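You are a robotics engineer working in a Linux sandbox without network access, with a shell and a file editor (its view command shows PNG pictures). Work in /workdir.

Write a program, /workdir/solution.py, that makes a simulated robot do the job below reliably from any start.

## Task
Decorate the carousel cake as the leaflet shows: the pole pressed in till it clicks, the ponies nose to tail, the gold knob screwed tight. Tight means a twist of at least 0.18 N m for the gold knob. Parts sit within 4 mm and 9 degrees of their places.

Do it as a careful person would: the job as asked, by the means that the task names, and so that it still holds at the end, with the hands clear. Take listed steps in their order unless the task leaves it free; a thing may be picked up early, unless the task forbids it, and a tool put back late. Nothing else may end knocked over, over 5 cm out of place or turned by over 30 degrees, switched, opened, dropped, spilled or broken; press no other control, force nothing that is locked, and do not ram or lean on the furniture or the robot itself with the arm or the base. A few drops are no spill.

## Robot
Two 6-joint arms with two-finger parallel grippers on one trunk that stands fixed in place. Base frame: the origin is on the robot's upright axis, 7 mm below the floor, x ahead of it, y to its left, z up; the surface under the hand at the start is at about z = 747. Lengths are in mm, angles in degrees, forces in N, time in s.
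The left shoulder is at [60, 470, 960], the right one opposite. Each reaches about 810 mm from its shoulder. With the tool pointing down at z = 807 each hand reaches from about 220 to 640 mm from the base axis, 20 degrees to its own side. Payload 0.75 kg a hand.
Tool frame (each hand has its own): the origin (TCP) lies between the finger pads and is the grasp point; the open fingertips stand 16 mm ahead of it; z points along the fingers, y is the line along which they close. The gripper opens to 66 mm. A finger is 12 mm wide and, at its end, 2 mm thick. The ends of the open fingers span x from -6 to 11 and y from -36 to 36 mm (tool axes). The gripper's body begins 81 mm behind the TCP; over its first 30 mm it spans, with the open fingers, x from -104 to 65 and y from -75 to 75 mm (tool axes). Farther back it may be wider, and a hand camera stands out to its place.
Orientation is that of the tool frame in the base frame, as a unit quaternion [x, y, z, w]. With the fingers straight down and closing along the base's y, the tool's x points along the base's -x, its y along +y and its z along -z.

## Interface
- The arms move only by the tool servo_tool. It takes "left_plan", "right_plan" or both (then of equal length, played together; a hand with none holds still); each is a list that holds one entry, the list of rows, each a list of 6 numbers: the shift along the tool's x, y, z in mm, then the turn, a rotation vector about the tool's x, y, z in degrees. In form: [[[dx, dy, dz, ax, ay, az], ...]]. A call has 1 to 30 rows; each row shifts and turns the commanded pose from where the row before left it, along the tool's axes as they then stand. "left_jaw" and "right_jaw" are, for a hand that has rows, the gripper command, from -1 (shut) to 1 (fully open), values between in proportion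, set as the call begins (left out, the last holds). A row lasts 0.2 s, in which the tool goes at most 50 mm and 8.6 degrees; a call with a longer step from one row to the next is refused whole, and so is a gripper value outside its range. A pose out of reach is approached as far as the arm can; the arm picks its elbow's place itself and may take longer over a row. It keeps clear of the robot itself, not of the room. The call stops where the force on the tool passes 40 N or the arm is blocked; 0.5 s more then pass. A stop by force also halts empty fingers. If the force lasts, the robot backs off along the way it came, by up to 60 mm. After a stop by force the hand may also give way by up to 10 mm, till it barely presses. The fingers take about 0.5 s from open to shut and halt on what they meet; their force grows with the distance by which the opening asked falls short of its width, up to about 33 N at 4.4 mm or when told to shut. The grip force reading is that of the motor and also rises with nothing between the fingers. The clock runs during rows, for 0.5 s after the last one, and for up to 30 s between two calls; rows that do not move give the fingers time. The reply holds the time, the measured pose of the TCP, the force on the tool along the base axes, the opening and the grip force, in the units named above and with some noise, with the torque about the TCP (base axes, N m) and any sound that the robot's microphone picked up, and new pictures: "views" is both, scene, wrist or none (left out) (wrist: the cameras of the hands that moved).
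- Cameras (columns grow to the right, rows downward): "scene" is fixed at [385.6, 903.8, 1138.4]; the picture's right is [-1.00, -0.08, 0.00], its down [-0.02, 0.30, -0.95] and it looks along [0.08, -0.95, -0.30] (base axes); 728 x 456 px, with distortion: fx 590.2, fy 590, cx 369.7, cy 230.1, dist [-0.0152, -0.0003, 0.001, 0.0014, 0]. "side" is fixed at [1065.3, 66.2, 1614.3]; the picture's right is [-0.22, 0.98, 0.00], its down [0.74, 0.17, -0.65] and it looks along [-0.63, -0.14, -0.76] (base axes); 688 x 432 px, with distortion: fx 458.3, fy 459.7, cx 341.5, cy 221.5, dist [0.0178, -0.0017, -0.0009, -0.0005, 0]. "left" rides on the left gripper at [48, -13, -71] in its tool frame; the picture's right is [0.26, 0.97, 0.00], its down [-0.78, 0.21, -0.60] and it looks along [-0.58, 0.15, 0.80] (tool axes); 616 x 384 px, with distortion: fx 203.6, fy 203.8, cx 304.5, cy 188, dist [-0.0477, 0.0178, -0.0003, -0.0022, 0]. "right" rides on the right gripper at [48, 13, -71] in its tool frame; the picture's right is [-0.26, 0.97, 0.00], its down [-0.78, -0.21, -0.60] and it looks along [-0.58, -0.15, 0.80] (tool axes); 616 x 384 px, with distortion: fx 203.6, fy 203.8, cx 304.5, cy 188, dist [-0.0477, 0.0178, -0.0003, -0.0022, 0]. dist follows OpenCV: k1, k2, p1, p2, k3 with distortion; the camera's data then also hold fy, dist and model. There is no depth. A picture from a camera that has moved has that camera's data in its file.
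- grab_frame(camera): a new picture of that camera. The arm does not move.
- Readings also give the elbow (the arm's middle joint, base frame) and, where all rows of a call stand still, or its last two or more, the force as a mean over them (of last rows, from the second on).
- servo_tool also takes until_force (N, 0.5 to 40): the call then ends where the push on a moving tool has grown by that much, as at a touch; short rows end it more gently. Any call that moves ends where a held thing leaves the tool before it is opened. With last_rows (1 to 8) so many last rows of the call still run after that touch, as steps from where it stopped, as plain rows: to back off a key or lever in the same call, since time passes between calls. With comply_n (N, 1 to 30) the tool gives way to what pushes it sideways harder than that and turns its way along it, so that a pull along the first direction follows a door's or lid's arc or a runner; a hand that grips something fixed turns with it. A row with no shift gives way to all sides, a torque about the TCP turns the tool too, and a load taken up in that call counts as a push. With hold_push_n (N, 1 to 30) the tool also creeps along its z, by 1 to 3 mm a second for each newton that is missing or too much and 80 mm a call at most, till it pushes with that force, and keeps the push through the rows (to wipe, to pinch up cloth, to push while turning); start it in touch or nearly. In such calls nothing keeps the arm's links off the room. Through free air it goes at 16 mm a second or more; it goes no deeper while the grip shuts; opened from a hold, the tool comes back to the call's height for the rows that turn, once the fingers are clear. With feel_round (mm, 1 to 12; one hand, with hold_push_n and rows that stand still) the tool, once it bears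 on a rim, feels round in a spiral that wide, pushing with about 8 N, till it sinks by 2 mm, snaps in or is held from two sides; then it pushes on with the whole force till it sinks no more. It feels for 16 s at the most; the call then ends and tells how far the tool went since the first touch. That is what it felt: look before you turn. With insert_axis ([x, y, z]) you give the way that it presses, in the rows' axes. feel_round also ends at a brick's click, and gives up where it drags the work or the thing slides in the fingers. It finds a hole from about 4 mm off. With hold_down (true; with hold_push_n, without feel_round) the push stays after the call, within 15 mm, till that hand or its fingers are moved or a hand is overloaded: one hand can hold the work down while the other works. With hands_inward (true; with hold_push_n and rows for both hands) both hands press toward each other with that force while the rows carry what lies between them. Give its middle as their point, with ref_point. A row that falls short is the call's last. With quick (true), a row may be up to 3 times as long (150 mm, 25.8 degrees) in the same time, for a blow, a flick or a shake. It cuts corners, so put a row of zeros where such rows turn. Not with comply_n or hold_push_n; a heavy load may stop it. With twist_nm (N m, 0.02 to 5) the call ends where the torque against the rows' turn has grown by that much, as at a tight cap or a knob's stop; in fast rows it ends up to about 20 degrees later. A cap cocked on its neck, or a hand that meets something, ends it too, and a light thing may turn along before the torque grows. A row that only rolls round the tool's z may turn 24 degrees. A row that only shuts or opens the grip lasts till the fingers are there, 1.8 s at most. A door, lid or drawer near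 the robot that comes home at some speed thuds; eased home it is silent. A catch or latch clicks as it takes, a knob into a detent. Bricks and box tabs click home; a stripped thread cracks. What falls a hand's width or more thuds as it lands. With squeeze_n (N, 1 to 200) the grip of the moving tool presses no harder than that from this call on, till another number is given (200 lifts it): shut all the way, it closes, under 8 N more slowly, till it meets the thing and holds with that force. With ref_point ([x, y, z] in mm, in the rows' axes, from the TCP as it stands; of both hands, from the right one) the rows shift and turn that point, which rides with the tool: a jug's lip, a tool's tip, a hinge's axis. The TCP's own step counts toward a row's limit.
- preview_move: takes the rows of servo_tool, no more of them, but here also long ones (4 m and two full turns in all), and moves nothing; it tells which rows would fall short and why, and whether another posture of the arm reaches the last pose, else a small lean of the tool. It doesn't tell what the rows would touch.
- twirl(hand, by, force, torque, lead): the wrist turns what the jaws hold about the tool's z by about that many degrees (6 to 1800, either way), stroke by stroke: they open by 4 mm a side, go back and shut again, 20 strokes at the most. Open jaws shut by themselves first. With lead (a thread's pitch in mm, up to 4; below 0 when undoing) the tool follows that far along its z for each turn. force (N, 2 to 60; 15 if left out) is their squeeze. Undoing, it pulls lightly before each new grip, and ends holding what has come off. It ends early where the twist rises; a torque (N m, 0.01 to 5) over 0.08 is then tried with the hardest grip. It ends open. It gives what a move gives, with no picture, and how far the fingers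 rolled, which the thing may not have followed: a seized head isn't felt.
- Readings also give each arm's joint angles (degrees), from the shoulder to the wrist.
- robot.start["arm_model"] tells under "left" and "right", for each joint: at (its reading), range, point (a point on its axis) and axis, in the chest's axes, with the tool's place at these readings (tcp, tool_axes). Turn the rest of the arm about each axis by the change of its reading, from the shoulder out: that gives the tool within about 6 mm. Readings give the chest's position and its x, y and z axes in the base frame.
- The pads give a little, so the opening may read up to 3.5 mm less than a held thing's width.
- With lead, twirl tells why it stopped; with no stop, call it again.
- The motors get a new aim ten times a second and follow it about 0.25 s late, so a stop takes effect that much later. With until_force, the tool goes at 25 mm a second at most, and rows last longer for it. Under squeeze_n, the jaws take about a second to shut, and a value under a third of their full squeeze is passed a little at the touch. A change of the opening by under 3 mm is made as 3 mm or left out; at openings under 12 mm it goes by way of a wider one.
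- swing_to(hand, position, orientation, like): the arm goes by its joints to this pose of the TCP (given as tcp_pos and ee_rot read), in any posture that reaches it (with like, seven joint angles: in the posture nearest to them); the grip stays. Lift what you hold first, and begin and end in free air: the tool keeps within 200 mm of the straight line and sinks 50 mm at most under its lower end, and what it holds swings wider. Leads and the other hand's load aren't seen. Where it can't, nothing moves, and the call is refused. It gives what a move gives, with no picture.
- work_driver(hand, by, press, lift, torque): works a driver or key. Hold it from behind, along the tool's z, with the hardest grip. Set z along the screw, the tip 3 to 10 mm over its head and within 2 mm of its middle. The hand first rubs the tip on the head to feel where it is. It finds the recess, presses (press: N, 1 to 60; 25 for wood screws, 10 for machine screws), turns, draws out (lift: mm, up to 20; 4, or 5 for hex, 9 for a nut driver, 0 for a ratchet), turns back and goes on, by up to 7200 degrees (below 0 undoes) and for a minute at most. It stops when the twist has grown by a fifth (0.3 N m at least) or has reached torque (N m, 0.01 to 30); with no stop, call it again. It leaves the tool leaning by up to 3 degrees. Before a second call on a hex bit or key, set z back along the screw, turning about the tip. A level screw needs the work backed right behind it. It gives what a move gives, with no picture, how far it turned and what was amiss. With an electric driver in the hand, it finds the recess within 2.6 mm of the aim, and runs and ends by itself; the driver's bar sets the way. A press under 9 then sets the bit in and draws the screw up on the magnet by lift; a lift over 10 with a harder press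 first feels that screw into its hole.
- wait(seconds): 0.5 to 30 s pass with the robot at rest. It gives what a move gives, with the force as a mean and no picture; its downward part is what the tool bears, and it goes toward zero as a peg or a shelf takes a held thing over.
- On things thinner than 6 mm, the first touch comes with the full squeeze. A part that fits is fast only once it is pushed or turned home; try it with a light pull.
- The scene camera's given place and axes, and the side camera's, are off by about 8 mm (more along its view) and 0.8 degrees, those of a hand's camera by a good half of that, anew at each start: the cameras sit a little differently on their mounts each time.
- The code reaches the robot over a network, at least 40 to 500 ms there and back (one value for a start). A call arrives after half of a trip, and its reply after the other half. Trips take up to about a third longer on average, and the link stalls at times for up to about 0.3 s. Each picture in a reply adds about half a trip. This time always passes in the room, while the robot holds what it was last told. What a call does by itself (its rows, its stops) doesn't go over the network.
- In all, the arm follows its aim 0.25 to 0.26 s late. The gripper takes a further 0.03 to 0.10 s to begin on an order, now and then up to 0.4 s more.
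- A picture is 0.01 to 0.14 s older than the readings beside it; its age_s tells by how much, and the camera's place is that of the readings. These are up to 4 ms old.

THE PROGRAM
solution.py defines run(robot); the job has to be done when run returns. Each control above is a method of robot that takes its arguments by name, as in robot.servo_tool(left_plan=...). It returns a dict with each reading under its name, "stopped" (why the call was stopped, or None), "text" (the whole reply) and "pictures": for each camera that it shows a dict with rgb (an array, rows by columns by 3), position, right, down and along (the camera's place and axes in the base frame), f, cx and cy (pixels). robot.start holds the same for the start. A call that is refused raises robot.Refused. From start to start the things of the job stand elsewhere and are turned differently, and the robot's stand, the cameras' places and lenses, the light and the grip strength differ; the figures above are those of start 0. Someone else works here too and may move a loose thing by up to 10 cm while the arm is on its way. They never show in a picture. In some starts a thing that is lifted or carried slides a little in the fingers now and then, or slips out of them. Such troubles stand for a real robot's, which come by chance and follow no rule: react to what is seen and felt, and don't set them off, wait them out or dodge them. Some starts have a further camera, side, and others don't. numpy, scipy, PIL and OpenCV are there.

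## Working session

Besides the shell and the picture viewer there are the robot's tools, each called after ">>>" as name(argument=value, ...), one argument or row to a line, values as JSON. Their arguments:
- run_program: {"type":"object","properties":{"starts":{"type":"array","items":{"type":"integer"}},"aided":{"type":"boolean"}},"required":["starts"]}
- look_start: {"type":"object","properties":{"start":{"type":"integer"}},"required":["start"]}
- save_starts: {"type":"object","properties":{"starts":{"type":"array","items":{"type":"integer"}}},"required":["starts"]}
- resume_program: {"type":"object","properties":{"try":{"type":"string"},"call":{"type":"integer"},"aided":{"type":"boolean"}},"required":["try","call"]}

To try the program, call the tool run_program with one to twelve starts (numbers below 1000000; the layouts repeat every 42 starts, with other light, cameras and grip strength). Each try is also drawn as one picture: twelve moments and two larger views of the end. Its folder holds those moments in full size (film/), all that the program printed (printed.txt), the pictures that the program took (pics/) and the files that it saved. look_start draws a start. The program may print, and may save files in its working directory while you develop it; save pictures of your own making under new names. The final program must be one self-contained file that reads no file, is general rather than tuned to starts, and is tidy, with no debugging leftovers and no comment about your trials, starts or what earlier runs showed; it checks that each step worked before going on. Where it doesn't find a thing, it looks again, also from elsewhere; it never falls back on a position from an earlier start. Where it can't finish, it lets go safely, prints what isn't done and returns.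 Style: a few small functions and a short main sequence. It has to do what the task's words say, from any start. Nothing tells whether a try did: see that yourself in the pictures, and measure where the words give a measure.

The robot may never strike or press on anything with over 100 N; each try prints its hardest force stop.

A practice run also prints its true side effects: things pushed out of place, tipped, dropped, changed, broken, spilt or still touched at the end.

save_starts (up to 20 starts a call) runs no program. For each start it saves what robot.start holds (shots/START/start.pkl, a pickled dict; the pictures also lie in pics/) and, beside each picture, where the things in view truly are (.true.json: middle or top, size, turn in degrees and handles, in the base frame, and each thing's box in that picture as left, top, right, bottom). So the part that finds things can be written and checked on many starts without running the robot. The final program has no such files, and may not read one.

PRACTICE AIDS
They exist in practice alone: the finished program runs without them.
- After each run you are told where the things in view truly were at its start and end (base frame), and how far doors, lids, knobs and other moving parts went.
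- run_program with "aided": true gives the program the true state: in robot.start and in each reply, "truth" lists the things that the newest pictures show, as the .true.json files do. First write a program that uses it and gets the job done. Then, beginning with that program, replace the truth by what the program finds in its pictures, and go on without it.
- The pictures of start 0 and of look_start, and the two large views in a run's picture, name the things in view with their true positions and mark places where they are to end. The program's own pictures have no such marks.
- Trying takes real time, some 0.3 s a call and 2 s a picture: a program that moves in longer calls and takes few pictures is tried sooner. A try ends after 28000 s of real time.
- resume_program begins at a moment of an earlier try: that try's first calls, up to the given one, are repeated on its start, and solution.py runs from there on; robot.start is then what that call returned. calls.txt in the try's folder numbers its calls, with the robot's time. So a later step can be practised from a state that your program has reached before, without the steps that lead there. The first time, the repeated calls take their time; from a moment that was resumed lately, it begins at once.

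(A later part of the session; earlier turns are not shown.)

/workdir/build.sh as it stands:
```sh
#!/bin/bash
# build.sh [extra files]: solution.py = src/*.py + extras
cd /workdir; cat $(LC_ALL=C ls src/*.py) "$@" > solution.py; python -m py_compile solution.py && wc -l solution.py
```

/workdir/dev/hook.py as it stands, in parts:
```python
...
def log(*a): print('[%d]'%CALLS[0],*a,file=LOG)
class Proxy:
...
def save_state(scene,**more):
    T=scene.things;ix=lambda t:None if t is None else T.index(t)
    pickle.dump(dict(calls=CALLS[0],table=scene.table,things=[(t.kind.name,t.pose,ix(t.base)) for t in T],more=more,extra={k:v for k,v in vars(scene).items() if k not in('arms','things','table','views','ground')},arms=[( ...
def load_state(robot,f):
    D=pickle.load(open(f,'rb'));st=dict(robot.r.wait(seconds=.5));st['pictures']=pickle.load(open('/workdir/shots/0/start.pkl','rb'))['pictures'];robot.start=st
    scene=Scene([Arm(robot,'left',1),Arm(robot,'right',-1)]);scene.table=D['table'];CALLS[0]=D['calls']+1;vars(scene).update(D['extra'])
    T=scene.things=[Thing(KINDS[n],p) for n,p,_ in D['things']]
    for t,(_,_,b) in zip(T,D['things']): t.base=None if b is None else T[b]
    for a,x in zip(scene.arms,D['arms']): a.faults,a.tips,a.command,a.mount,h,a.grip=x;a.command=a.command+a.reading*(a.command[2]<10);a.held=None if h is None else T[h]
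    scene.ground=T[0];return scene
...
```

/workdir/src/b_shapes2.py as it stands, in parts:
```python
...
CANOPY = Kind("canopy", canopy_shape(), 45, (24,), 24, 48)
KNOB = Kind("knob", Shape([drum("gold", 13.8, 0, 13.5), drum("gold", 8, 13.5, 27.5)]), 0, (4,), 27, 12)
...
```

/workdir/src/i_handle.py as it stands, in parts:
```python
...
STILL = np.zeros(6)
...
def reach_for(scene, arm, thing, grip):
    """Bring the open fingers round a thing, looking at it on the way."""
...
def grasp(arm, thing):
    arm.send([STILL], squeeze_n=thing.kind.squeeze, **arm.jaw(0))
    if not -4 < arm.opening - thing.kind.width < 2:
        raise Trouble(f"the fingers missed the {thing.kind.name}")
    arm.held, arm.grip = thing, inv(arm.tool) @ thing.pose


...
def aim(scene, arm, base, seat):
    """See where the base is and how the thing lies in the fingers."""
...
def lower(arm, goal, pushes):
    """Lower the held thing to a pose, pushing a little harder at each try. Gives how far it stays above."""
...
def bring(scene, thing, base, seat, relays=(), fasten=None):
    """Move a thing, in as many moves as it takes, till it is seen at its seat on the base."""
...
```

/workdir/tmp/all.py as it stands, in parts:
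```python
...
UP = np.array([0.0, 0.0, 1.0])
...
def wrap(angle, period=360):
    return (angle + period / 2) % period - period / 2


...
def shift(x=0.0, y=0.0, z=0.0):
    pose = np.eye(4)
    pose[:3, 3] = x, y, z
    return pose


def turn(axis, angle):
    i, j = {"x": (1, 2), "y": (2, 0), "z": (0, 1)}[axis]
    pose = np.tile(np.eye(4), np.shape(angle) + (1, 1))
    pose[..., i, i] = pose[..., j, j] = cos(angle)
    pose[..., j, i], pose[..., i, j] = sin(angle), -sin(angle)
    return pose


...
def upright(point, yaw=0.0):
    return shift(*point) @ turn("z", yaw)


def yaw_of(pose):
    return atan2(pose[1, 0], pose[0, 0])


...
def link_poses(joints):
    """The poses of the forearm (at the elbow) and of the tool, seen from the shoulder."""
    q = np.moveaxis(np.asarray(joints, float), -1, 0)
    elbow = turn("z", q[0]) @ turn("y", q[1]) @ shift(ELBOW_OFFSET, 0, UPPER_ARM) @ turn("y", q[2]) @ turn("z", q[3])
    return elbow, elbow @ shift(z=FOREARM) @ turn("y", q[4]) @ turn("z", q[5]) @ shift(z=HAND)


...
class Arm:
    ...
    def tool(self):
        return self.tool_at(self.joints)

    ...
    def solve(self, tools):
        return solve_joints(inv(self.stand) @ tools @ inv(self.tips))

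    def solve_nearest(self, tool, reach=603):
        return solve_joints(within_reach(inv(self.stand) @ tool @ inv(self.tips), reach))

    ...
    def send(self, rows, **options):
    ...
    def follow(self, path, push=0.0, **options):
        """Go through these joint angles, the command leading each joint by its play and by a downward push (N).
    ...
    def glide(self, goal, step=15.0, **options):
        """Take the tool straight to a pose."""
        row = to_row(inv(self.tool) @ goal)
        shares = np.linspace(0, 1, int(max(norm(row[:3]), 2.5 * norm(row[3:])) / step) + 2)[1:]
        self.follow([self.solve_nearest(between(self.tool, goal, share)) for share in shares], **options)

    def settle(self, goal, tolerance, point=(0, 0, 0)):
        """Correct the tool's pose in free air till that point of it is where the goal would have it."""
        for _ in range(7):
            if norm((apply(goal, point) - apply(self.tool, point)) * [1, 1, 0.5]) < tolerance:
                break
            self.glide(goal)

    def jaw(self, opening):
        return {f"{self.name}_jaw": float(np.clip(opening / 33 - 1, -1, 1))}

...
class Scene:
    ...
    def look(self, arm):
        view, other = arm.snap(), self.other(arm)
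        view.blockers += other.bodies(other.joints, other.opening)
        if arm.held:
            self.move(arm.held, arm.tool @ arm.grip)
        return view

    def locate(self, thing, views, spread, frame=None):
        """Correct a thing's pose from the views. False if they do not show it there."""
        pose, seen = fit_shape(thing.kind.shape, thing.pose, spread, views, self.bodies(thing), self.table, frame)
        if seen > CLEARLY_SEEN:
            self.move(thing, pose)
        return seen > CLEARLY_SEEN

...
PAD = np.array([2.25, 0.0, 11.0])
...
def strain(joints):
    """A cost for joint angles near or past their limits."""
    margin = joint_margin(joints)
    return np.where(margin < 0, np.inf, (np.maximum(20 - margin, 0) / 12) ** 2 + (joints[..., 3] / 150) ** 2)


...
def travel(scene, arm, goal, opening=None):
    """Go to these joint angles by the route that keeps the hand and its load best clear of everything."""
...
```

```bash
cd /workdir && cat src/a_geometry.py src/b_shapes.py src/b_shapes2.py
```

```text
"""Decorates the carousel cake as its leaflet shows.

The arms calibrate themselves from their hand cameras, find each part by fitting its shape to the pictures,
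and set it in place while the other hand watches. Lengths are in mm, angles in degrees, poses are 4x4 matrices.
"""
from dataclasses import dataclass
from functools import cached_property, lru_cache
from itertools import combinations

import cv2
import numpy as np
from numpy.linalg import inv, norm
from scipy import ndimage
from scipy.spatial import KDTree
from scipy.spatial.transform import Rotation

# ---------------------------------------------------------------- poses and kinematics

UP = np.array([0.0, 0.0, 1.0])
UPPER_ARM, ELBOW_OFFSET, FOREARM, HAND = 300.0, 59.5, 300.0, 199.8
JOINT_LOW = np.array([-120, -60, 26, -150, 12, -166])
JOINT_HIGH = np.array([120, 66, 168, 150, 120, 166])


def sin(angle):
    return np.sin(np.radians(angle))


def cos(angle):
    return np.cos(np.radians(angle))


def atan2(y, x):
    return np.degrees(np.arctan2(y, x))


def wrap(angle, period=360):
    return (angle + period / 2) % period - period / 2


def unit(vectors):
    return vectors / (norm(vectors, axis=-1, keepdims=True) + 1e-12)


def shift(x=0.0, y=0.0, z=0.0):
    pose = np.eye(4)
    pose[:3, 3] = x, y, z
    return pose


def turn(axis, angle):
    i, j = {"x": (1, 2), "y": (2, 0), "z": (0, 1)}[axis]
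    pose = np.tile(np.eye(4), np.shape(angle) + (1, 1))
    pose[..., i, i] = pose[..., j, j] = cos(angle)
    pose[..., j, i], pose[..., i, j] = sin(angle), -sin(angle)
    return pose


def from_row(row):
    """The pose for a shift and a rotation vector."""
    pose = shift(*row[:3])
    pose[:3, :3] = cv2.Rodrigues(np.radians(row[3:6]))[0]
    return pose


def to_row(pose):
    return np.r_[pose[:3, 3], Rotation.from_matrix(pose[:3, :3]).as_rotvec(degrees=True)]


def apply(pose, points):
    return np.asarray(points, float) @ pose[:3, :3].T + pose[:3, 3]


def upright(point, yaw=0.0):
    return shift(*point) @ turn("z", yaw)


def yaw_of(pose):
    return atan2(pose[1, 0], pose[0, 0])


def tilt_of(pose):
    return atan2(norm(pose[:2, 2]), pose[2, 2])


def between(start, end, share):
    return start @ from_row(to_row(inv(start) @ end) * share)


def camera_pose(picture):
    pose = shift(*picture["position"])
    pose[:3, :3] = Rotation.from_matrix(np.c_[picture["right"], picture["down"], picture["along"]]).as_matrix()
    return pose


def pointing(azimuth, lean, roll=0.0):
    """The tool pointing down, its fingers leaning toward the azimuth."""
    return turn("z", azimuth) @ turn("y", 180 - np.asarray(lean)) @ turn("z", roll)


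def link_poses(joints):
    """The poses of the forearm (at the elbow) and of the tool, seen from the shoulder."""
    q = np.moveaxis(np.asarray(joints, float), -1, 0)
    elbow = turn("z", q[0]) @ turn("y", q[1]) @ shift(ELBOW_OFFSET, 0, UPPER_ARM) @ turn("y", q[2]) @ turn("z", q[3])
    return elbow, elbow @ shift(z=FOREARM) @ turn("y", q[4]) @ turn("z", q[5]) @ shift(z=HAND)


def solve_joints(tools):
    """The joint angles for one or many tool poses; NaN where they are out of reach."""
    wrist = tools[..., :3, 3] - HAND * tools[..., :3, 2]
    upper, offset = np.hypot(UPPER_ARM, ELBOW_OFFSET), atan2(ELBOW_OFFSET, UPPER_ARM)
    stretch = ((wrist ** 2).sum(-1) - upper ** 2 - FOREARM ** 2) / (2 * upper * FOREARM)
    bend = np.degrees(np.arccos(np.where(abs(stretch) <= 1, stretch, np.nan)))
    waist = atan2(wrist[..., 1], wrist[..., 0])
    lift = (atan2(norm(wrist[..., :2], axis=-1), wrist[..., 2]) - offset
            - atan2(FOREARM * sin(bend), upper + FOREARM * stretch))
    rest = np.swapaxes(turn("z", waist) @ turn("y", lift + bend + offset), -1, -2) @ tools
    return np.stack([waist, lift, bend + offset, atan2(rest[..., 1, 2], rest[..., 0, 2]),
                     atan2(norm(rest[..., :2, 2], axis=-1), rest[..., 2, 2]),
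                     atan2(rest[..., 2, 1], -rest[..., 2, 0])], -1)


def joint_margin(joints):
    return np.nan_to_num(np.minimum(joints - JOINT_LOW, JOINT_HIGH - joints).min(-1), nan=-99)


def within_reach(tool, reach):
    """The pose, drawn level toward the shoulder as far as the wrist needs to lie within that distance."""
    wrist = tool[:3, 3] - HAND * tool[:3, 2]
    excess = norm(wrist[:2]) - np.sqrt(max(reach ** 2 - wrist[2] ** 2, 0))
    return shift(*-max(excess, 0) * unit(wrist[:2])) @ tool


# ---------------------------------------------------------------- shapes

# Mean and spread of each colour: log brightness, log red/green, log green/blue.
PALETTE = {
    "unknown": (4.6, 0.0, 0.0, 9, 9, 9),
    "table": (4.72, -0.36, 0.02, 0.40, 0.10, 0.07),
    "hand": (4.0, 0.0, 0.04, 0.45, 0.08, 0.10),
    "finger": (4.0, 0.0, 0.04, 0.45, 0.08, 0.10),
    "hole": (4.0, 0.1, 0.1, 0.60, 0.30, 0.30),
    "white": (5.4, 0.0, 0.03, 0.30, 0.06, 0.07),
    "grey": (4.95, 0.02, 0.06, 0.50, 0.06, 0.08),
    "gold": (4.3, 0.2, 0.75, 0.45, 0.20, 0.25),
    "board": (4.7, 0.28, 0.82, 0.35, 0.08, 0.15),
    "cake": (4.9, 0.2, 0.45, 0.60, 0.25, 0.22),
    "ring": (5.1, 0.14, 0.38, 0.30, 0.08, 0.18),
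    "wood": (4.9, 0.23, 0.42, 0.35, 0.08, 0.13),
    "yellow": (4.9, 0.12, 1.05, 0.35, 0.07, 0.25),
    "pink": (5.15, 0.33, -0.18, 0.35, 0.14, 0.08),
    "sugar": (5.35, 0.1, -0.05, 0.30, 0.18, 0.11),
    "brown": (4.35, 0.45, 0.5, 0.45, 0.15, 0.2),
    "red": (4.65, 1.05, -0.12, 0.40, 0.25, 0.12),
    "sky": (5.15, -0.27, -0.13, 0.25, 0.08, 0.05),
    "blue": (4.7, -0.55, -0.50, 0.45, 0.18, 0.15),
}
COLOUR = {name: index for index, name in enumerate(PALETTE)}
COLOUR_MEAN, COLOUR_SPREAD = np.hsplit(np.array(list(PALETTE.values()), np.float32), 2)


def circle(radius, z, sides=24, at=(0, 0), phase=0.0):
    angles = np.arange(sides) * 360 / sides + phase
    return np.c_[at[0] + radius * cos(angles), at[1] + radius * sin(angles), np.full(sides, z)]


def drum(colour, radius, low, high, top_radius=None, **how):
    return colour, circle(radius, low, **how), circle(top_radius or radius, high, **how)


def rectangle(x0, x1, y0, y1, z):
    return np.array([[x0, y0, z], [x1, y0, z], [x1, y1, z], [x0, y1, z]], float)


def box(colour, x0, x1, y0, y1, low, high):
    return colour, rectangle(x0, x1, y0, y1, low), rectangle(x0, x1, y0, y1, high)


def plate(colour, thickness, *outline):
    """An upright plate with this outline in x and z."""
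    return (colour, *(np.array([[x, side * thickness / 2, z] for x, z in outline]) for side in (-1, 1)))


class Shape:
    """Convex coloured solids, each spanned between two loops of points, with samples along their edges."""

    def __init__(self, solids, spacing=1.5):
        planes, edges, self.first_plane = [], [], []
        for colour, low, high in solids:
            count, middle = len(low), (low.mean(0) + high.mean(0)) / 2
            corners = [(low[i], low[i - 1], high[i]) for i in range(count)] + [low[:3], high[:3]]
            normals = unit(np.array([np.cross(b - a, c - a) for a, b, c in corners]))
            anchors = np.array([corner[0] for corner in corners])
            normals *= np.sign((normals * (anchors - middle)).sum(1))[:, None]
            self.first_plane.append(len(planes))
            planes += list(np.c_[normals, (normals * anchors).sum(1)])
            for i in range(count):
                for a, b, other in ((low[i], low[i - 1], count), (high[i], high[i - 1], count + 1),
                                    (low[i], high[i], (i + 1) % count)):
                    steps = int(norm(b - a) / spacing) + 1
                    edges += [(a + (b - a) * (k + 0.5) / steps, unit(b - a), normals[i], normals[other])
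                              for k in range(steps)]
        self.planes, self.sharp = np.array(planes, np.float32), np.ones(len(edges), bool)
        self.points, self.tangents, *self.faces = np.array(edges).transpose(1, 0, 2)
        self.colours = np.array([COLOUR[solid[0]] for solid in solids])
        self.corners = [np.r_[low, high] for _, low, high in solids]
        self.middle, self.size = (self.points.min(0) + self.points.max(0)) / 2, np.ptp(self.points, axis=0)
        self.radius = norm(self.points - self.middle, axis=1).max() + spacing

    def cast(self, origin, rays):
        """For each ray the distance to the first solid that it meets, and that solid's colour."""
        distance, colour = np.full(len(rays), np.inf), np.zeros(len(rays), int)
        near = norm(np.cross(self.middle - origin, rays), axis=1) < self.radius
        if near.any():
            slope = rays[near].astype(np.float32) @ self.planes[:, :3].T + np.float32(1e-12)
            reach = (self.planes[:, 3] - self.planes[:, :3] @ origin.astype(np.float32)) / slope
            enter = np.maximum.reduceat(np.where(slope < 0, reach, 0), self.first_plane, axis=1)
            leave = np.minimum.reduceat(np.where(slope > 0, reach, np.inf), self.first_plane, axis=1)
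            enter[enter > leave] = np.inf
            distance[near], colour[near] = enter.min(1), self.colours[enter.argmin(1)]
        return distance, colour

    def top_view(self, pose, step):
        """Seen from above on a grid round the pose: the points met (NaN heights beside it) and their colours."""
        size = (self.radius + norm(self.middle)) // step + 4
        grid = np.dstack(np.meshgrid(*[np.arange(-size, size + 1) * step] * 2, 0.0, indexing="ij")) + pose[:3, 3]
        eye = pose[:3, 3] + 2e4 * UP
        rays = unit(grid.reshape(-1, 3) - eye)
        distance, colour = self.cast(apply(inv(pose), eye), rays @ pose[:3, :3])
        grid[..., 2] = np.where(distance < np.inf, eye[2] + distance * rays[:, 2], np.nan).reshape(grid.shape[:2])
        return grid, colour.reshape(grid.shape[:2])

    @cached_property
    def cloud(self):
        """Points on its edges and upper faces."""
        step = 4 + self.radius / 60
        points = np.r_[self.points, self.top_view(np.eye(4), step)[0].reshape(-1, 3)]
        points = points[np.isfinite(points[:, 2])]
        return points[np.unique(points // step, axis=0, return_index=True)[1]]

    def gaps(self, points, limit):
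        """For each solid, how far at least all the points lie outside it, up to the limit."""
        points = points[(abs(points - self.middle) < self.size / 2 + limit).all(1)].astype(np.float32)
        heights = self.planes[:, :3] @ points.T - self.planes[:, 3:]
        return np.array([part.max(0).min(initial=limit) for part in np.split(heights, self.first_plane[1:])])


@lru_cache(maxsize=None)
def hand_shape(opening, camera_side=0):
    """The fingers, the gripper and the wrist in the tool's frame; with a side, the hand camera too."""
    solids = []
    for side in (-1, 1):
        loops = [rectangle(x0, x1, side * (opening / 2 + inner), side * (opening / 2 + outer), z)
                 for x0, x1, inner, outer, z in ((-3, 7.5, 0, 2.5, 16), (-8.5, 13, 0, 8, 0), (-28, 31, 4, 25, -45),
                                                 (-24, 24, 5, 26, -81))]
        solids += lofted("hand", loops)
    solids += [box("hand", -36, 32, -75, 75, -104, -81), box("hand", -45, 28, -38, 38, -235, -104),
               box("hand", -120, -70, -25, 25, -140, -88), box("hand", -70, -45, -22, 22, -140, -112)]
    if camera_side:
        solids.append(box("hand", 32, 68, -25 * camera_side, -camera_side, -88, -70))
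    return Shape(solids, spacing=12)


def lofted(colour, loops):
    return [(colour, low, high) for low, high in zip(loops, loops[1:])]


def cake_shape():
    solids = [drum("board", 141.5, 0, BOARD, sides=48), drum("grey", 13, 40, 90)]
    section = [(r, 0, z) for r, z in ((22, BOARD), (94, BOARD), (104, 30), (104, 50), (96, 68), (79, 81), (58, 83),
                                      (38, 74), (22, 52))]
    solids += lofted("cake", [apply(turn("z", angle), section) for angle in range(0, 361, 20)])
    for ring in RINGS:
        solids += [drum("ring", 17.7, BOARD, 16.5, at=ring, sides=12),
                   drum("board", 13.1, 16.5, 16.55, at=ring, sides=12)]
    shape = Shape(solids)
    radii = norm(shape.points[:, :2], axis=1)
    shape.sharp = (radii > 105) | (radii < 20) & (shape.points[:, 2] > 65)   # the sponge has no exact outline
    return shape


def deck_shape():
    return Shape([drum("sky", 74, 0, 4, sides=48), drum("sky", 12, 4, 16), drum("hole", 5.5, 16, 16.05)]
                 + [drum("gold", 7.1, 4, 17, at=socket, sides=16) for socket in SOCKETS])


def canopy_shape():
    solids = [drum("white", 78, 0, 7.5, sides=32), drum("white", 78, 7.5, 21.7, 12, sides=32),
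              drum("white", 12, 21.7, 36), drum("hole", 5.5, 36, 36.05)]
    section = [[12.05, 0, 21.75], [78.05, 0, 7.55], [78.05, 0, 0], [12.05, 0, 0]]
    for stripe in range(0, 360, 45):
        solids += lofted("red", [apply(turn("z", stripe + angle), section) for angle in (0, 11.25, 22.5)])
    return Shape(solids)


def pony_shape():
    return Shape([
        drum("gold", 2.45, 0, 80, sides=12),
        plate("sugar", 11, (-16, 42.5), (-12.4, 46.4), (8.5, 46.2), (12, 42.5), (12.6, 35), (9.4, 33), (-12, 32.8),
              (-14.8, 35)),
        plate("sugar", 8.3, (-15.2, 35.8), (-9.6, 31.7), (-15.7, 24.1), (-18.6, 25.1)),
        plate("sugar", 8.3, (8.1, 32.1), (13.3, 35.1), (17.2, 26.8), (15, 25.2)),
        plate("sugar", 8.1, (4, 45.3), (12.8, 40), (16, 55), (12, 59.8)),
        plate("sugar", 8.1, (12.8, 61.3), (21.7, 51.3), (20.2, 48), (12.8, 52.8)),
        plate("red", 11.9, (-6.7, 47), (4.4, 47), (3.3, 39), (-5.5, 39)),
        plate("brown", 5, (-15.7, 45.4), (-21.2, 42), (-20.8, 33.7), (-14.9, 34.5)),
        plate("brown", 5, (2.7, 47), (8.5, 58.5), (11.5, 58.5), (6, 47))])


def meringue_shape(colour):
    return Shape(lofted(colour, [circle(r, z, 16) for r, z in ((11, 0), (12, 7), (11.1, 15), (6.2, 22), (0.8, 29))]))


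@dataclass(eq=False)
class Kind:
    """A sort of thing, and how it is handled. Its frame has the origin at the middle of its foot."""
    name: str
    shape: Shape
    period: float = 0       # the least turn after which it looks the same; 0 if it is round
    grips: tuple = ()       # the heights down to which the fingertips may reach to grip it, the best first
    width: float = 0        # its width there
    depth: float = 0        # how far it goes into or onto its place
    squeeze: float = 200

    @property
    def stands(self):
        """Whether it can stand on the bare table."""
        return self.width > 20

    @property
    def wide(self):
        """Whether it hides what is under it from the hand that holds it."""
        return self.shape.size[0] > 100


FINGERTIPS = Shape([("finger", rectangle(-3, 7.5, side * 33, side * 35.5, 16),
                     rectangle(-5.7, 10.2, side * 33, side * 38.2, 8)) for side in (-1, 1)], spacing=0.7)
FOREARM_SHAPE = Shape([box("hand", -30, 30, -35, 35, -30, FOREARM + 25)], spacing=15)
BOARD = 12.0
RINGS = circle(122.4, BOARD, 8, phase=22.5)
SOCKETS = circle(54, 4, 6)
RACK_HOLES = [(x, y, 4) for x in (-28, 28) for y in (78, 0, -78)]
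POLE_HOLES, FLAG_HOLES = [(-28, 0, 9), (28, 0, 9)], [(-28, 0, 4), (28, 0, 4)]

PLINTH = Kind("robot's plinth", Shape([box("hand", 110, 190, -600, 600, 790, 835)], spacing=10))
CAKE = Kind("cake", cake_shape(), 45, (77,), 26)
LEAFLET = Kind("leaflet", Shape([plate("white", 422, (0, 0), (154, 267), (157, 265), (4, 0))], spacing=6), 360)
RACK = Kind("rack", Shape([box("wood", -48, 48, -108.5, 108.5, 0, 19)], spacing=3), 180)
BLOCK = Kind("block", Shape([box("wood", -55, 55, -26, 26, 0, 31)], spacing=3), 180)
PINK_MERINGUE = Kind("pink meringue", meringue_shape("pink"), 0, (5.5,), 24, 3, 5)
YELLOW_MERINGUE = Kind("yellow meringue", meringue_shape("yellow"), 0, (5.5,), 24, 3, 5)
POLE = Kind("pole", Shape([drum("white", 5, 0, 170), drum("white", 12, 22, 34)]), 0, (37,), 10, 22)
DECK = Kind("deck", deck_shape(), 60, (6.5,), 24, 136)
BARREL = Kind("barrel", Shape([drum("white", 15, 0, 72), drum("hole", 5.5, -0.05, 72.05)]
                              + [drum("gold", 15.1, z - 1.3, z + 1.3) for z in (6.5, 36, 65.5)]), 0, (50, 36), 30, 120)
PINK_PONY = Kind("pink pony", pony_shape(), 360, (64,), 5, 13)
WHITE_PONY = Kind("white pony", pony_shape(), 360, (64,), 5, 13)
CANOPY = Kind("canopy", canopy_shape(), 45, (24,), 24, 48)
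KNOB = Kind("knob", Shape([drum("gold", 13.8, 0, 13.5), drum("gold", 8, 13.5, 27.5)]), 0, (4,), 27, 12)
FLAG = Kind("flag", Shape([drum("white", 2.5, 0, 54, sides=12), plate("blue", 2, (2, 34), (27, 44), (2, 54))]),
            360, (36,), 5, 14)
```

```bash
cd /workdir && ./lg '020*' 282 9999; ls runs/020*/view | tail -12 | tr '\n' ' '; cat dev/show.py
```

```text
[282] locate pink pony 1 seen 0.8 d [1.3 -0.0 0.7] dtilt 5.2 at [494.1 -111.1 851.3] tilt 5.4 yaw 31.6
[282] sits True [1.5 0.5 1.6 0.7 5.0 0.1]
[282] STATE saved 276s
[282] PLAN white pony 2 cost 2.7 right lean 21 h 70 from [558. -436. 750.] to deck [437. -20. 850.] turn -65
[284] locate white pony 1 seen 0.8 d [-2.2 -0.6 -0.3] dtilt 1.1 at [555.7 -436.9 749.3] tilt 3.9 yaw -83.7
[288] settle 2.5 calls 4 err [1.0 1.7 0.3]
[292] settle 1 calls 4 err [0.6 -0.1 -0.2]
[293] grasp opening 3.6
[294] glide {} err [-1.6 0.4 -2.3] F [0.0, -0.2, -5.5] open 3.6
[295] settle 3 calls 0 err [0.4 0.0 3.4]
[296] locate white pony 1 seen 0.7 d [-0.4 -0.7 0.1] dtilt 0.9 at [437.1 -20.8 877.8] tilt 2.7 yaw -148.8
[296] locate deck 1 seen 0.9 d [0.1 0.0 -0.2] dtilt 0.1 at [464.9 -66.3 845.3] tilt 0.4 yaw 2.9
[299] CROSS 0.9 0.7 across 0.5 angle to own 89 [0.5 0.2 -0.7] yaw 0.4
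[304] settle 0.9 calls 5 err [-0.2 0.1 -1.1]
[305] glide {'push': 0.5} err [-0.3 -0.3 0.1] F [-1.7, -4.7, -0.2] open 3.6
[306] glide {'push': 0.5} err [0.6 1.0 2.3] F [1.7, 2.5, 3.0] open 3.6
[307] glide {'push': 1.5} err [-1.1 -1.2 -1.3] F [-8.3, -14.9, -1.3] open 3.6
[309] glide {} err [-0.3 -0.4 -1.7] F [1.1, 0.4, -5.8] open 14.5
[310] locate white pony 1 seen 0.8 d [0.5 1.4 1.5] dtilt 6.9 at [435.0 -20.8 849.5] tilt 6.2 yaw -147.5
[310] sits True [0.4 -0.4 0.1 -0.6 6.4 -0.2]
[310] STATE saved 313s
[310] PLAN white pony 2 cost 2.7 right lean 14 h 70 from [541. -281. 750.] to deck [440. -114. 850.] turn 57
[312] locate white pony 1 seen 0.8 d [-1.9 -0.8 -0.0] dtilt 0.9 at [539.4 -281.9 749.6] tilt 4.0 yaw -83.5
[315] settle 2.5 calls 3 err [-1.1 1.1 -1.3]
[317] settle 1 calls 2 err [0.4 0.4 0.3]
[318] grasp opening 3.6
[319] glide {} err [-2.1 -1.9 -3.3] F [0.3, 0.1, -4.8] open 3.6
[320] settle 3 calls 0 err [-0.0 -1.4 4.4]
[321] locate white pony 1 seen 0.8 d [-0.5 1.2 0.1] dtilt 0.9 at [439.7 -114.4 879.0] tilt 0.6 yaw -27.5
[321] locate deck 1 seen 0.8 d [-0.0 0.3 0.1] dtilt 0.1 at [464.9 -66.0 845.5] tilt 0.2 yaw 3.7
[325] CROSS 0.9 0.6 across -0.4 angle to own 42 [-5.7 0.8 -0.5] yaw 0.4
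[327] settle 0.9 calls 2 err [0.4 -0.3 1.0]
[328] glide {'push': 0.5} err [0.8 0.4 4.2] F [4.2, 5.5, 11.2] open 3.6
[329] glide {'push': 1.5} err [1.3 0.2 3.9] F [1.4, 1.3, 8.5] open 4.0
[330] glide {'push': 2.5} err [0.3 -0.5 3.6] F [-5.9, -6.5, 6.6] open 3.6
[331] glide {'push': 4} err [0.0 -0.2 3.6] F [2.8, 2.4, 10.6] open 3.6
[332] settle 3 calls 1 err [-1.3 -1.3 -3.7]
[333] locate white pony 1 seen 0.7 d [0.4 0.4 0.0] dtilt 0.6 at [440.2 -115.2 871.1] tilt 0.3 yaw -26.4
[333] locate deck 1 seen 0.8 d [0.3 0.7 0.3] dtilt 0.1 at [465.2 -65.2 845.8] tilt 0.3 yaw 9.7
[337] CROSS 0.5 0.2 across 2.7 angle to own 42 [-1.0 2.9 1.6] yaw 1.4
[340] settle 0.9 calls 3 err [0.1 -0.3 0.4]
[341] glide {'push': 0.5} err [0.5 0.1 0.0] F [1.0, 1.5, 3.4] open 3.6
[342] glide {'push': 0.5} err [0.1 -0.2 -0.3] F [1.9, 0.1, 2.3] open 3.6
[344] glide {} err [-0.9 -1.2 -5.1] F [0.6, -0.6, -5.4] open 14.9
[345] locate white pony 1 seen 0.0 FAILED d [0.3 1.1 -0.2] dtilt 1.6 at [447.0 -114.9 849.4] tilt 1.7 yaw -23.2
[345] PLAN white pony 1 cost 1.7 right lean 21 h 70 from [447. -116. 850.] to deck [447. -116. 850.] turn -0
[347] locate white pony 1 seen 0.0 FAILED d [-0.1 0.0 0.] dtilt 0.2 at [446.5 -116.0 849.7] tilt 0.2 yaw -21.5
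0321.pkl 0321.png 0323.pkl 0323.png 0333.pkl 0333.png 0335.pkl 0335.png 0345.pkl 0345.png 0347.pkl 0347.png import sys,glob,cv2,numpy as np;sys.path.insert(0,'/workdir')
from dev.plot import sheet
run,what=glob.glob(f'/workdir/runs/{sys.argv[1]}')[0],sys.argv[2];R=[[int(x) for x in a.split('-')] for a in sys.argv[3:]]
F=[f for f in sorted(glob.glob(f'{run}/{what}/*.[jp][pn]g')) if any(r[0]<=int(f.split('/')[-1][:4])<=r[-1] for r in R)];P=[]
for f in F:
    im=cv2.imread(f)
    if what=='view': cv2.putText(im,f[-8:-4],(3,14),0,.5,(0,255,255))
    P.append(im)
print(len(P));sheet(P[:24 if what=='fit' else 9],min(len(P),6 if what=='fit' else 3),'/workdir/tmp/a.png')
```

```bash
cd /workdir && python dev/show.py '020*' view 310-350
```

```text
8
```

View /workdir/tmp/a.png

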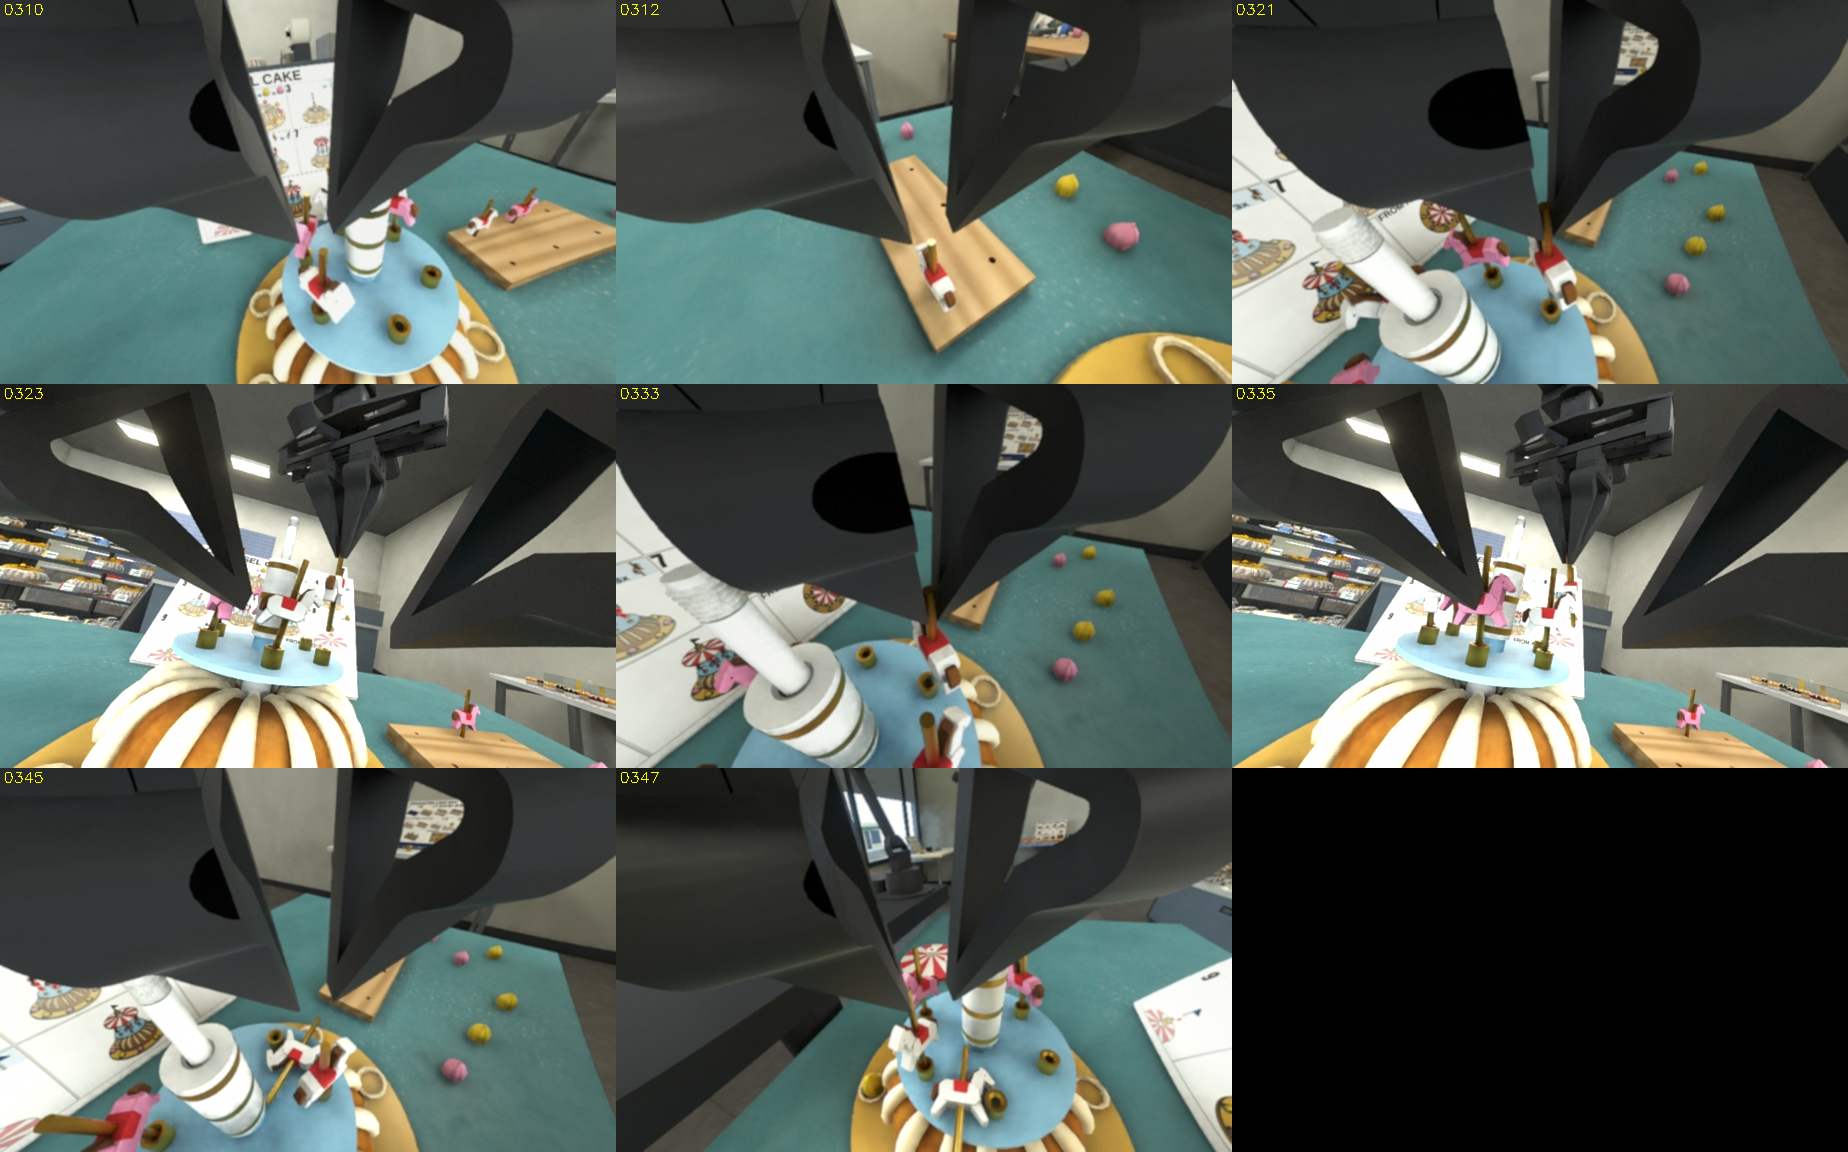

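```bash
cd /workdir && cat > dev/e8.py <<'E'
def run(robot):
    robot=Proxy(robot);S=load_state(robot,'/workdir/runs/020_start7/state_310.pkl');c=S[CAKE]
    bring(S,S[CANOPY],S[POLE],shift(z=122)@turn('z',22.5-yaw_of(S[POLE].pose)))
    k=S[KNOB];base=S[CANOPY];seat=shift(z=36)
    arm,grip,holder,pose=next_move(S,k,base,base.pose@seat,())
    reach_for(S,arm,k,grip);grasp(arm,k);spot=inv(holder.pose)@pose
    above=lambda h:base.pose@spot@shift(z=h)
    arm.glide(shift(z=35)@arm.tool,8);k.base=None
    travel(S,arm,arm.solve_nearest(above(32)@inv(arm.grip)))
    arm.settle(above(24)@inv(arm.grip),3,arm.grip[:3,3]);aim(S,arm,base,spot)
    arm.settle(above(16)@inv(arm.grip),.9,arm.grip[:3,3]);S.look(arm)
    save_state(S,spot=spot)
    log('gap',lower(arm,above(3),(.5,1.5,2.5,4)));S.look(arm)
    save_state(S,spot=spot)
_N=next_move
def next_move(S,t,b,*a):
    assert t.base is not b or 'pony' in t.kind.name
    return _N(S,t,b,*a)
E
./build.sh dev/hook.py dev/e8.py; sed -n '308,313p' runs/020*/calls.txt | cut -c1-150
```

```text
1335 solution.py
308 505.4 s servo_tool
309 507.1 s servo_tool
310 507.2 s grab_frame
311 514.4 s servo_tool
312 514.4 s grab_frame
313 515.5 s servo_tool
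```

>>> resume_program(
  try="020_start7",
  call=310,
)

```text
start 7: the program ran to its end; ended at 590 s after 53 calls; force stops 0; side effects: fair knob is still touched; picture: runs/021_start7/film.png
truly, at the start (base frame, mm): carousel ring cake middle [468.0, -72.0, 791.0], turned -91.0 degrees; carousel deck middle [496.0, 183.0, 754.0], turned -76.0 degrees; carousel barrel middle [412.0, -391.0, 782.0], turned -57.0 degrees; white sugar pony middle [543.0, -287.0, 791.0], turned -84.0 degrees; pink sugar pony middle [495.0, -371.0, 791.0], turned -84.0 degrees; white sugar pony middle [559.0, -443.0, 791.0], turned -84.0 degrees; pink sugar pony middle [551.0, -365.0, 791.0], turned -84.0 degrees; white sugar pony middle [503.0, -448.0, 791.0], turned -84.0 degrees; pink sugar pony middle [488.0, -293.0, 791.0], turned -84.0 degrees; striped canopy middle [296.0, 185.0, 764.0], turned -86.0 degrees; blue flag middle [421.0, 304.0, 777.0], turned -93.0 degrees; pink meringue middle [347.0, -261.0, 760.0], turned -161.0 degrees; yellow meringue middle [276.0, -129.0, 760.0], turned -5.0 degrees; pink meringue middle [528.0, -550.0, 760.0], turned -118.0 degrees; yellow meringue middle [308.0, -430.0, 760.0], turned 88.0 degrees; pink meringue middle [463.0, -573.0, 760.0], turned 33.0 degrees
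truly, at the end (base frame, mm): carousel ring cake middle [467.0, -69.0, 791.0], turned -91.0 degrees; carousel deck middle [466.0, -69.0, 856.0], turned -60.0 degrees; carousel barrel middle [467.0, -69.0, 900.0], turned 68.0 degrees; white sugar pony middle [541.0, -288.0, 791.0], turned -84.0 degrees; pink sugar pony middle [487.0, -22.0, 891.0], turned 155.0 degrees; white sugar pony middle [434.0, -24.0, 891.0], turned -146.0 degrees; pink sugar pony middle [549.0, -365.0, 791.0], turned -84.0 degrees; white sugar pony middle [523.0, -64.0, 891.0], turned 91.0 degrees; pink sugar pony middle [499.0, -115.0, 891.0], turned 31.0 degrees; striped canopy middle [467.0, -69.0, 954.0], turned 45.0 degrees; blue flag middle [423.0, 304.0, 777.0], turned -93.0 degrees; pink meringue middle [347.0, -261.0, 760.0], turned -161.0 degrees; yellow meringue middle [354.0, -114.0, 772.0], turned -162.0 degrees; pink meringue middle [528.0, -550.0, 760.0], turned -118.0 degrees; yellow meringue middle [308.0, -430.0, 760.0], turned 88.0 degrees; pink meringue middle [463.0, -573.0, 760.0], turned 33.0 degrees
```

```bash
cd /workdir && ./lg '021*'; python dev/show.py '021*' view 310-400; cat runs/021*/printed.txt | tail -5; ls runs/021*
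```

```text
[311] PLAN canopy 2 cost 3.0 left lean 42 h 31 from [293. 187. 745.] to pole [465. -65. 934.] turn 131
[316] locate pole 2 seen 0.9 d [-0.4 -0.4 -0.4] dtilt 0.2 at [464.1 -66.2 811.4] tilt 0.2 yaw 43.5
[319] locate canopy 1 seen 0.9 d [0.7 -0.1 0.2] dtilt 0.0 at [293.2 186.6 744.8] tilt 0.0 yaw 26.6
[321] settle 2.5 calls 2 err [-0.0 -0.7 -0.2]
[322] settle 1 calls 1 err [-0.0 -0.6 0.4]
[323] grasp opening 23.1
[324] glide {} err [-1.2 -0.5 -2.7] F [1.2, -2.1, -5.6] open 23.1
[327] settle 3 calls 1 err [0.2 0.8 -3.3]
[328] locate canopy 1 seen 0.9 d [0.1 0.8 0.3] dtilt 0.2 at [465.4 -64.4 990.5] tilt 0.8 yaw 157.5
[330] settle 0.9 calls 2 err [0.4 0.1 0.8]
[331] glide {'push': 0.5} err [-1.0 -0.3 -2.2] F [8.5, -12.3, 3.0] open 23.1
[332] glide {'push': 0.5} err [-1.1 -0.1 -3.2] F [8.8, -11.0, 1.8] open 23.1
[333] glide {'push': 0.5} err [0.7 -0.1 1.6] F [4.5, -5.9, 4.6] open 23.1
[334] glide {'push': 1.5} err [0.5 -0.2 1.5] F [1.9, -2.4, 2.9] open 23.1
[335] glide {'push': 2.5} err [0.5 -0.2 1.5] F [-0.8, -0.8, 2.1] open 23.1
[336] glide {'push': 4} err [0.1 0.4 1.5] F [1.4, -2.0, 3.9] open 23.1
[338] glide {} err [1.0 0.3 2.7] F [9.6, -13.2, 1.9] open 34.0
[339] locate canopy 1 seen 0.9 d [0.2 -0.3 0.2] dtilt 0.4 at [465. -66. 935.2] tilt 0.3 yaw 157.9
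[339] sits True [0.4 -0.0 1.8 -0.1 0.3 135.3]
[339] STATE saved 273s
[339] PLAN knob 2 cost 3.8 left lean 42 h 11 from [390. 401. 744.] to canopy [465. -66. 971.] turn 45
[342] locate knob 1 seen 0.7 d [2.2 1.7 0.6] dtilt 0.0 at [392.6 402.2 744.6] tilt 0.0 yaw -0.0
[346] settle 2.5 calls 4 err [0.5 -0.2 -0.7]
[347] settle 1 calls 1 err [0.4 -0.4 1.1]
[348] grasp opening 26.7
[349] glide {} err [1.9 -0.5 -1.1] F [6.7, 1.2, -6.3] open 26.7
[353] settle 3 calls 3 err [0.5 0.5 -2.4]
[354] locate knob 1 seen 0.7 d [0.6 -0.2 -0.3] dtilt 0.8 at [466.0 -65.3 992.5] tilt 0.8 yaw 45.6
[354] locate canopy 1 seen 0.9 d [-0.1 0.1 0.3] dtilt 0.1 at [464.8 -65.8 935.5] tilt 0.3 yaw 157.9
[357] settle 0.9 calls 3 err [0.0 0.3 0.7]
[358] STATE saved 297s
[359] glide {'push': 0.5} err [-0.4 -0.4 2.1] F [-3.1, 3.9, 2.8] open 26.7
[360] glide {'push': 1.5} err [-0.3 -0.4 2.1] F [-0.8, 2.4, 7.1] open 26.7
[361] glide {'push': 2.5} err [-0.1 -0.5 2.0] F [4.6, -5.4, 11.2] open 26.7
[362] glide {'push': 4} err [-0.4 -0.2 2.0] F [-1.5, 2.7, 6.6] open 26.7
[362] gap 2.030563120474074
[363] STATE saved 306s
9
calls.txt
film
film.png
fit
log.txt
pics
printed.txt
solution.py
state_339.pkl
state_358.pkl
state_363.pkl
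view
```

View /workdir/tmp/a.png

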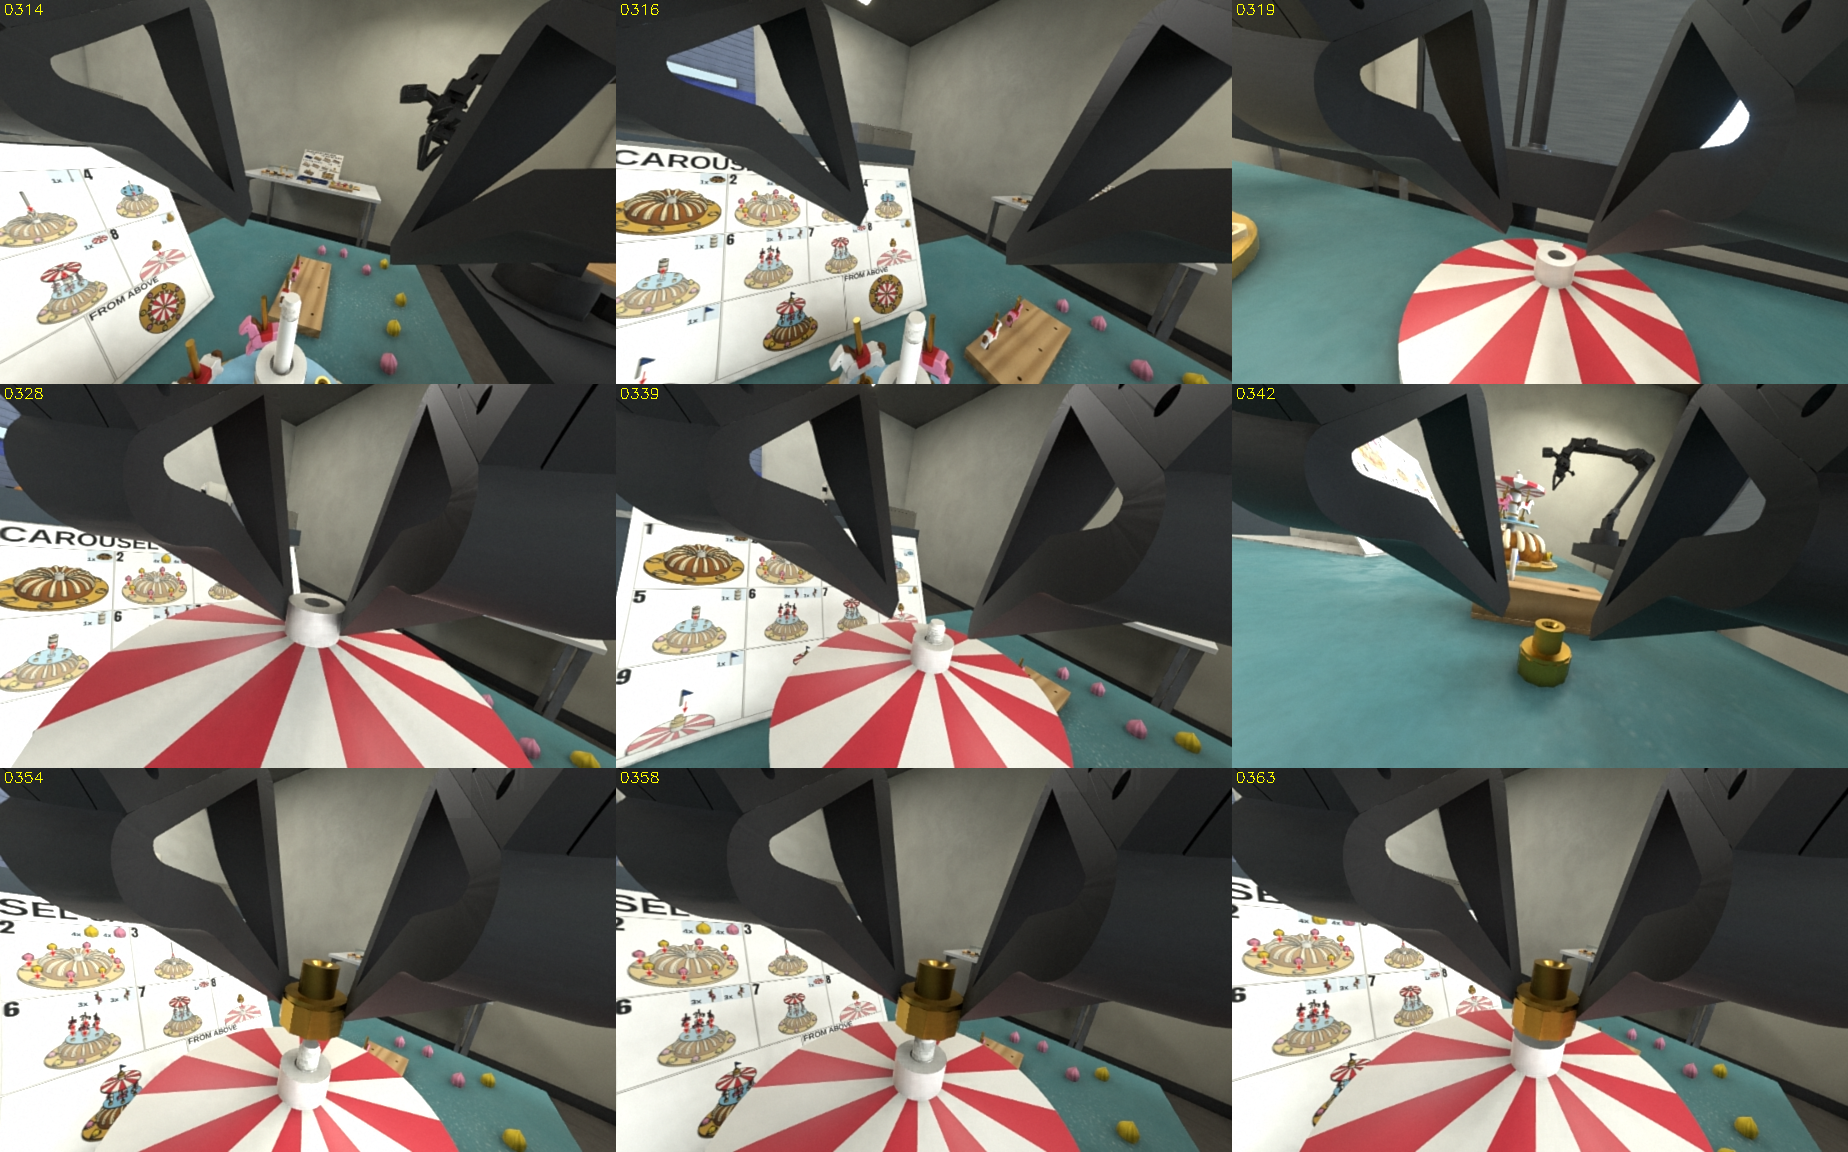

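```bash
cd /workdir && cat > dev/e8.py <<'E'
def run(robot):
    robot=Proxy(robot);S=load_state(robot,'/workdir/runs/021_start7/state_363.pkl');c=S[CAKE]
    k=S[KNOB];base=S[CANOPY];arm=S.arms[0]
    p=arm.tool@arm.grip
    log('strain',[(a,round(float(strain(arm.solve(p@turn('z',a)@inv(arm.grip)))),1)) for a in range(-120,121,15)])
    A=np.arange(-180,181,5);ok=A[strain(arm.solve(p@turn('z',A)@inv(arm.grip)))<1.5];hi,lo=min(ok.max(),60),max(ok.min(),-60);log(hi,lo)
    now=0;total=0
    def rep(tag):
        q=arm.tool@arm.grip;T=np.array(arm.reply['left_wrist_torque']);F=np.array(arm.reply['left_force'])
        tz=T@link_poses(arm.reading)[1][:3,2]
        log(tag,'total',total,'pos',(inv(base.pose)@q)[:3,3]-[0,0,36],'lag %.1f'%wrap(yaw_of(inv(p)@q)-now),'T',T,'Tz %.3f'%tz,'F',F,'open',arm.opening);return tz
    def go(a,**o):
        z=(inv(p)@arm.tool@arm.grip)[2,3]
        arm.follow([arm.solve_nearest(p@upright(z*UP,x)@inv(arm.grip)) for x in np.linspace(now,a,int(abs(a-now)/4)+2)[1:]],**o)
    high=0
    for stroke in range(7):
        while now-15>=lo:
            go(now-15,push=3);now-=15;total+=15;high+=abs(rep('turn'))>.25
            if high>=2: break
        arm.follow([arm.joints]*2,**arm.jaw(40));rep('open');v=S.look(arm);S.locate(base,[v],[1.5,1.5,.7,.5,.5,8]);S.locate(k,[v],[1,1,1,.5,.5,0]);save_state(S,p=p,now=now)
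        if high>=2: break
        go(hi);now=hi;arm.settle(upright(k.place,yaw_of(p)+hi)@inv(arm.grip),1,PAD);arm.send([STILL],**arm.jaw(0));rep('shut')
E
./build.sh dev/hook.py dev/e8.py
```

```text
1339 solution.py
```

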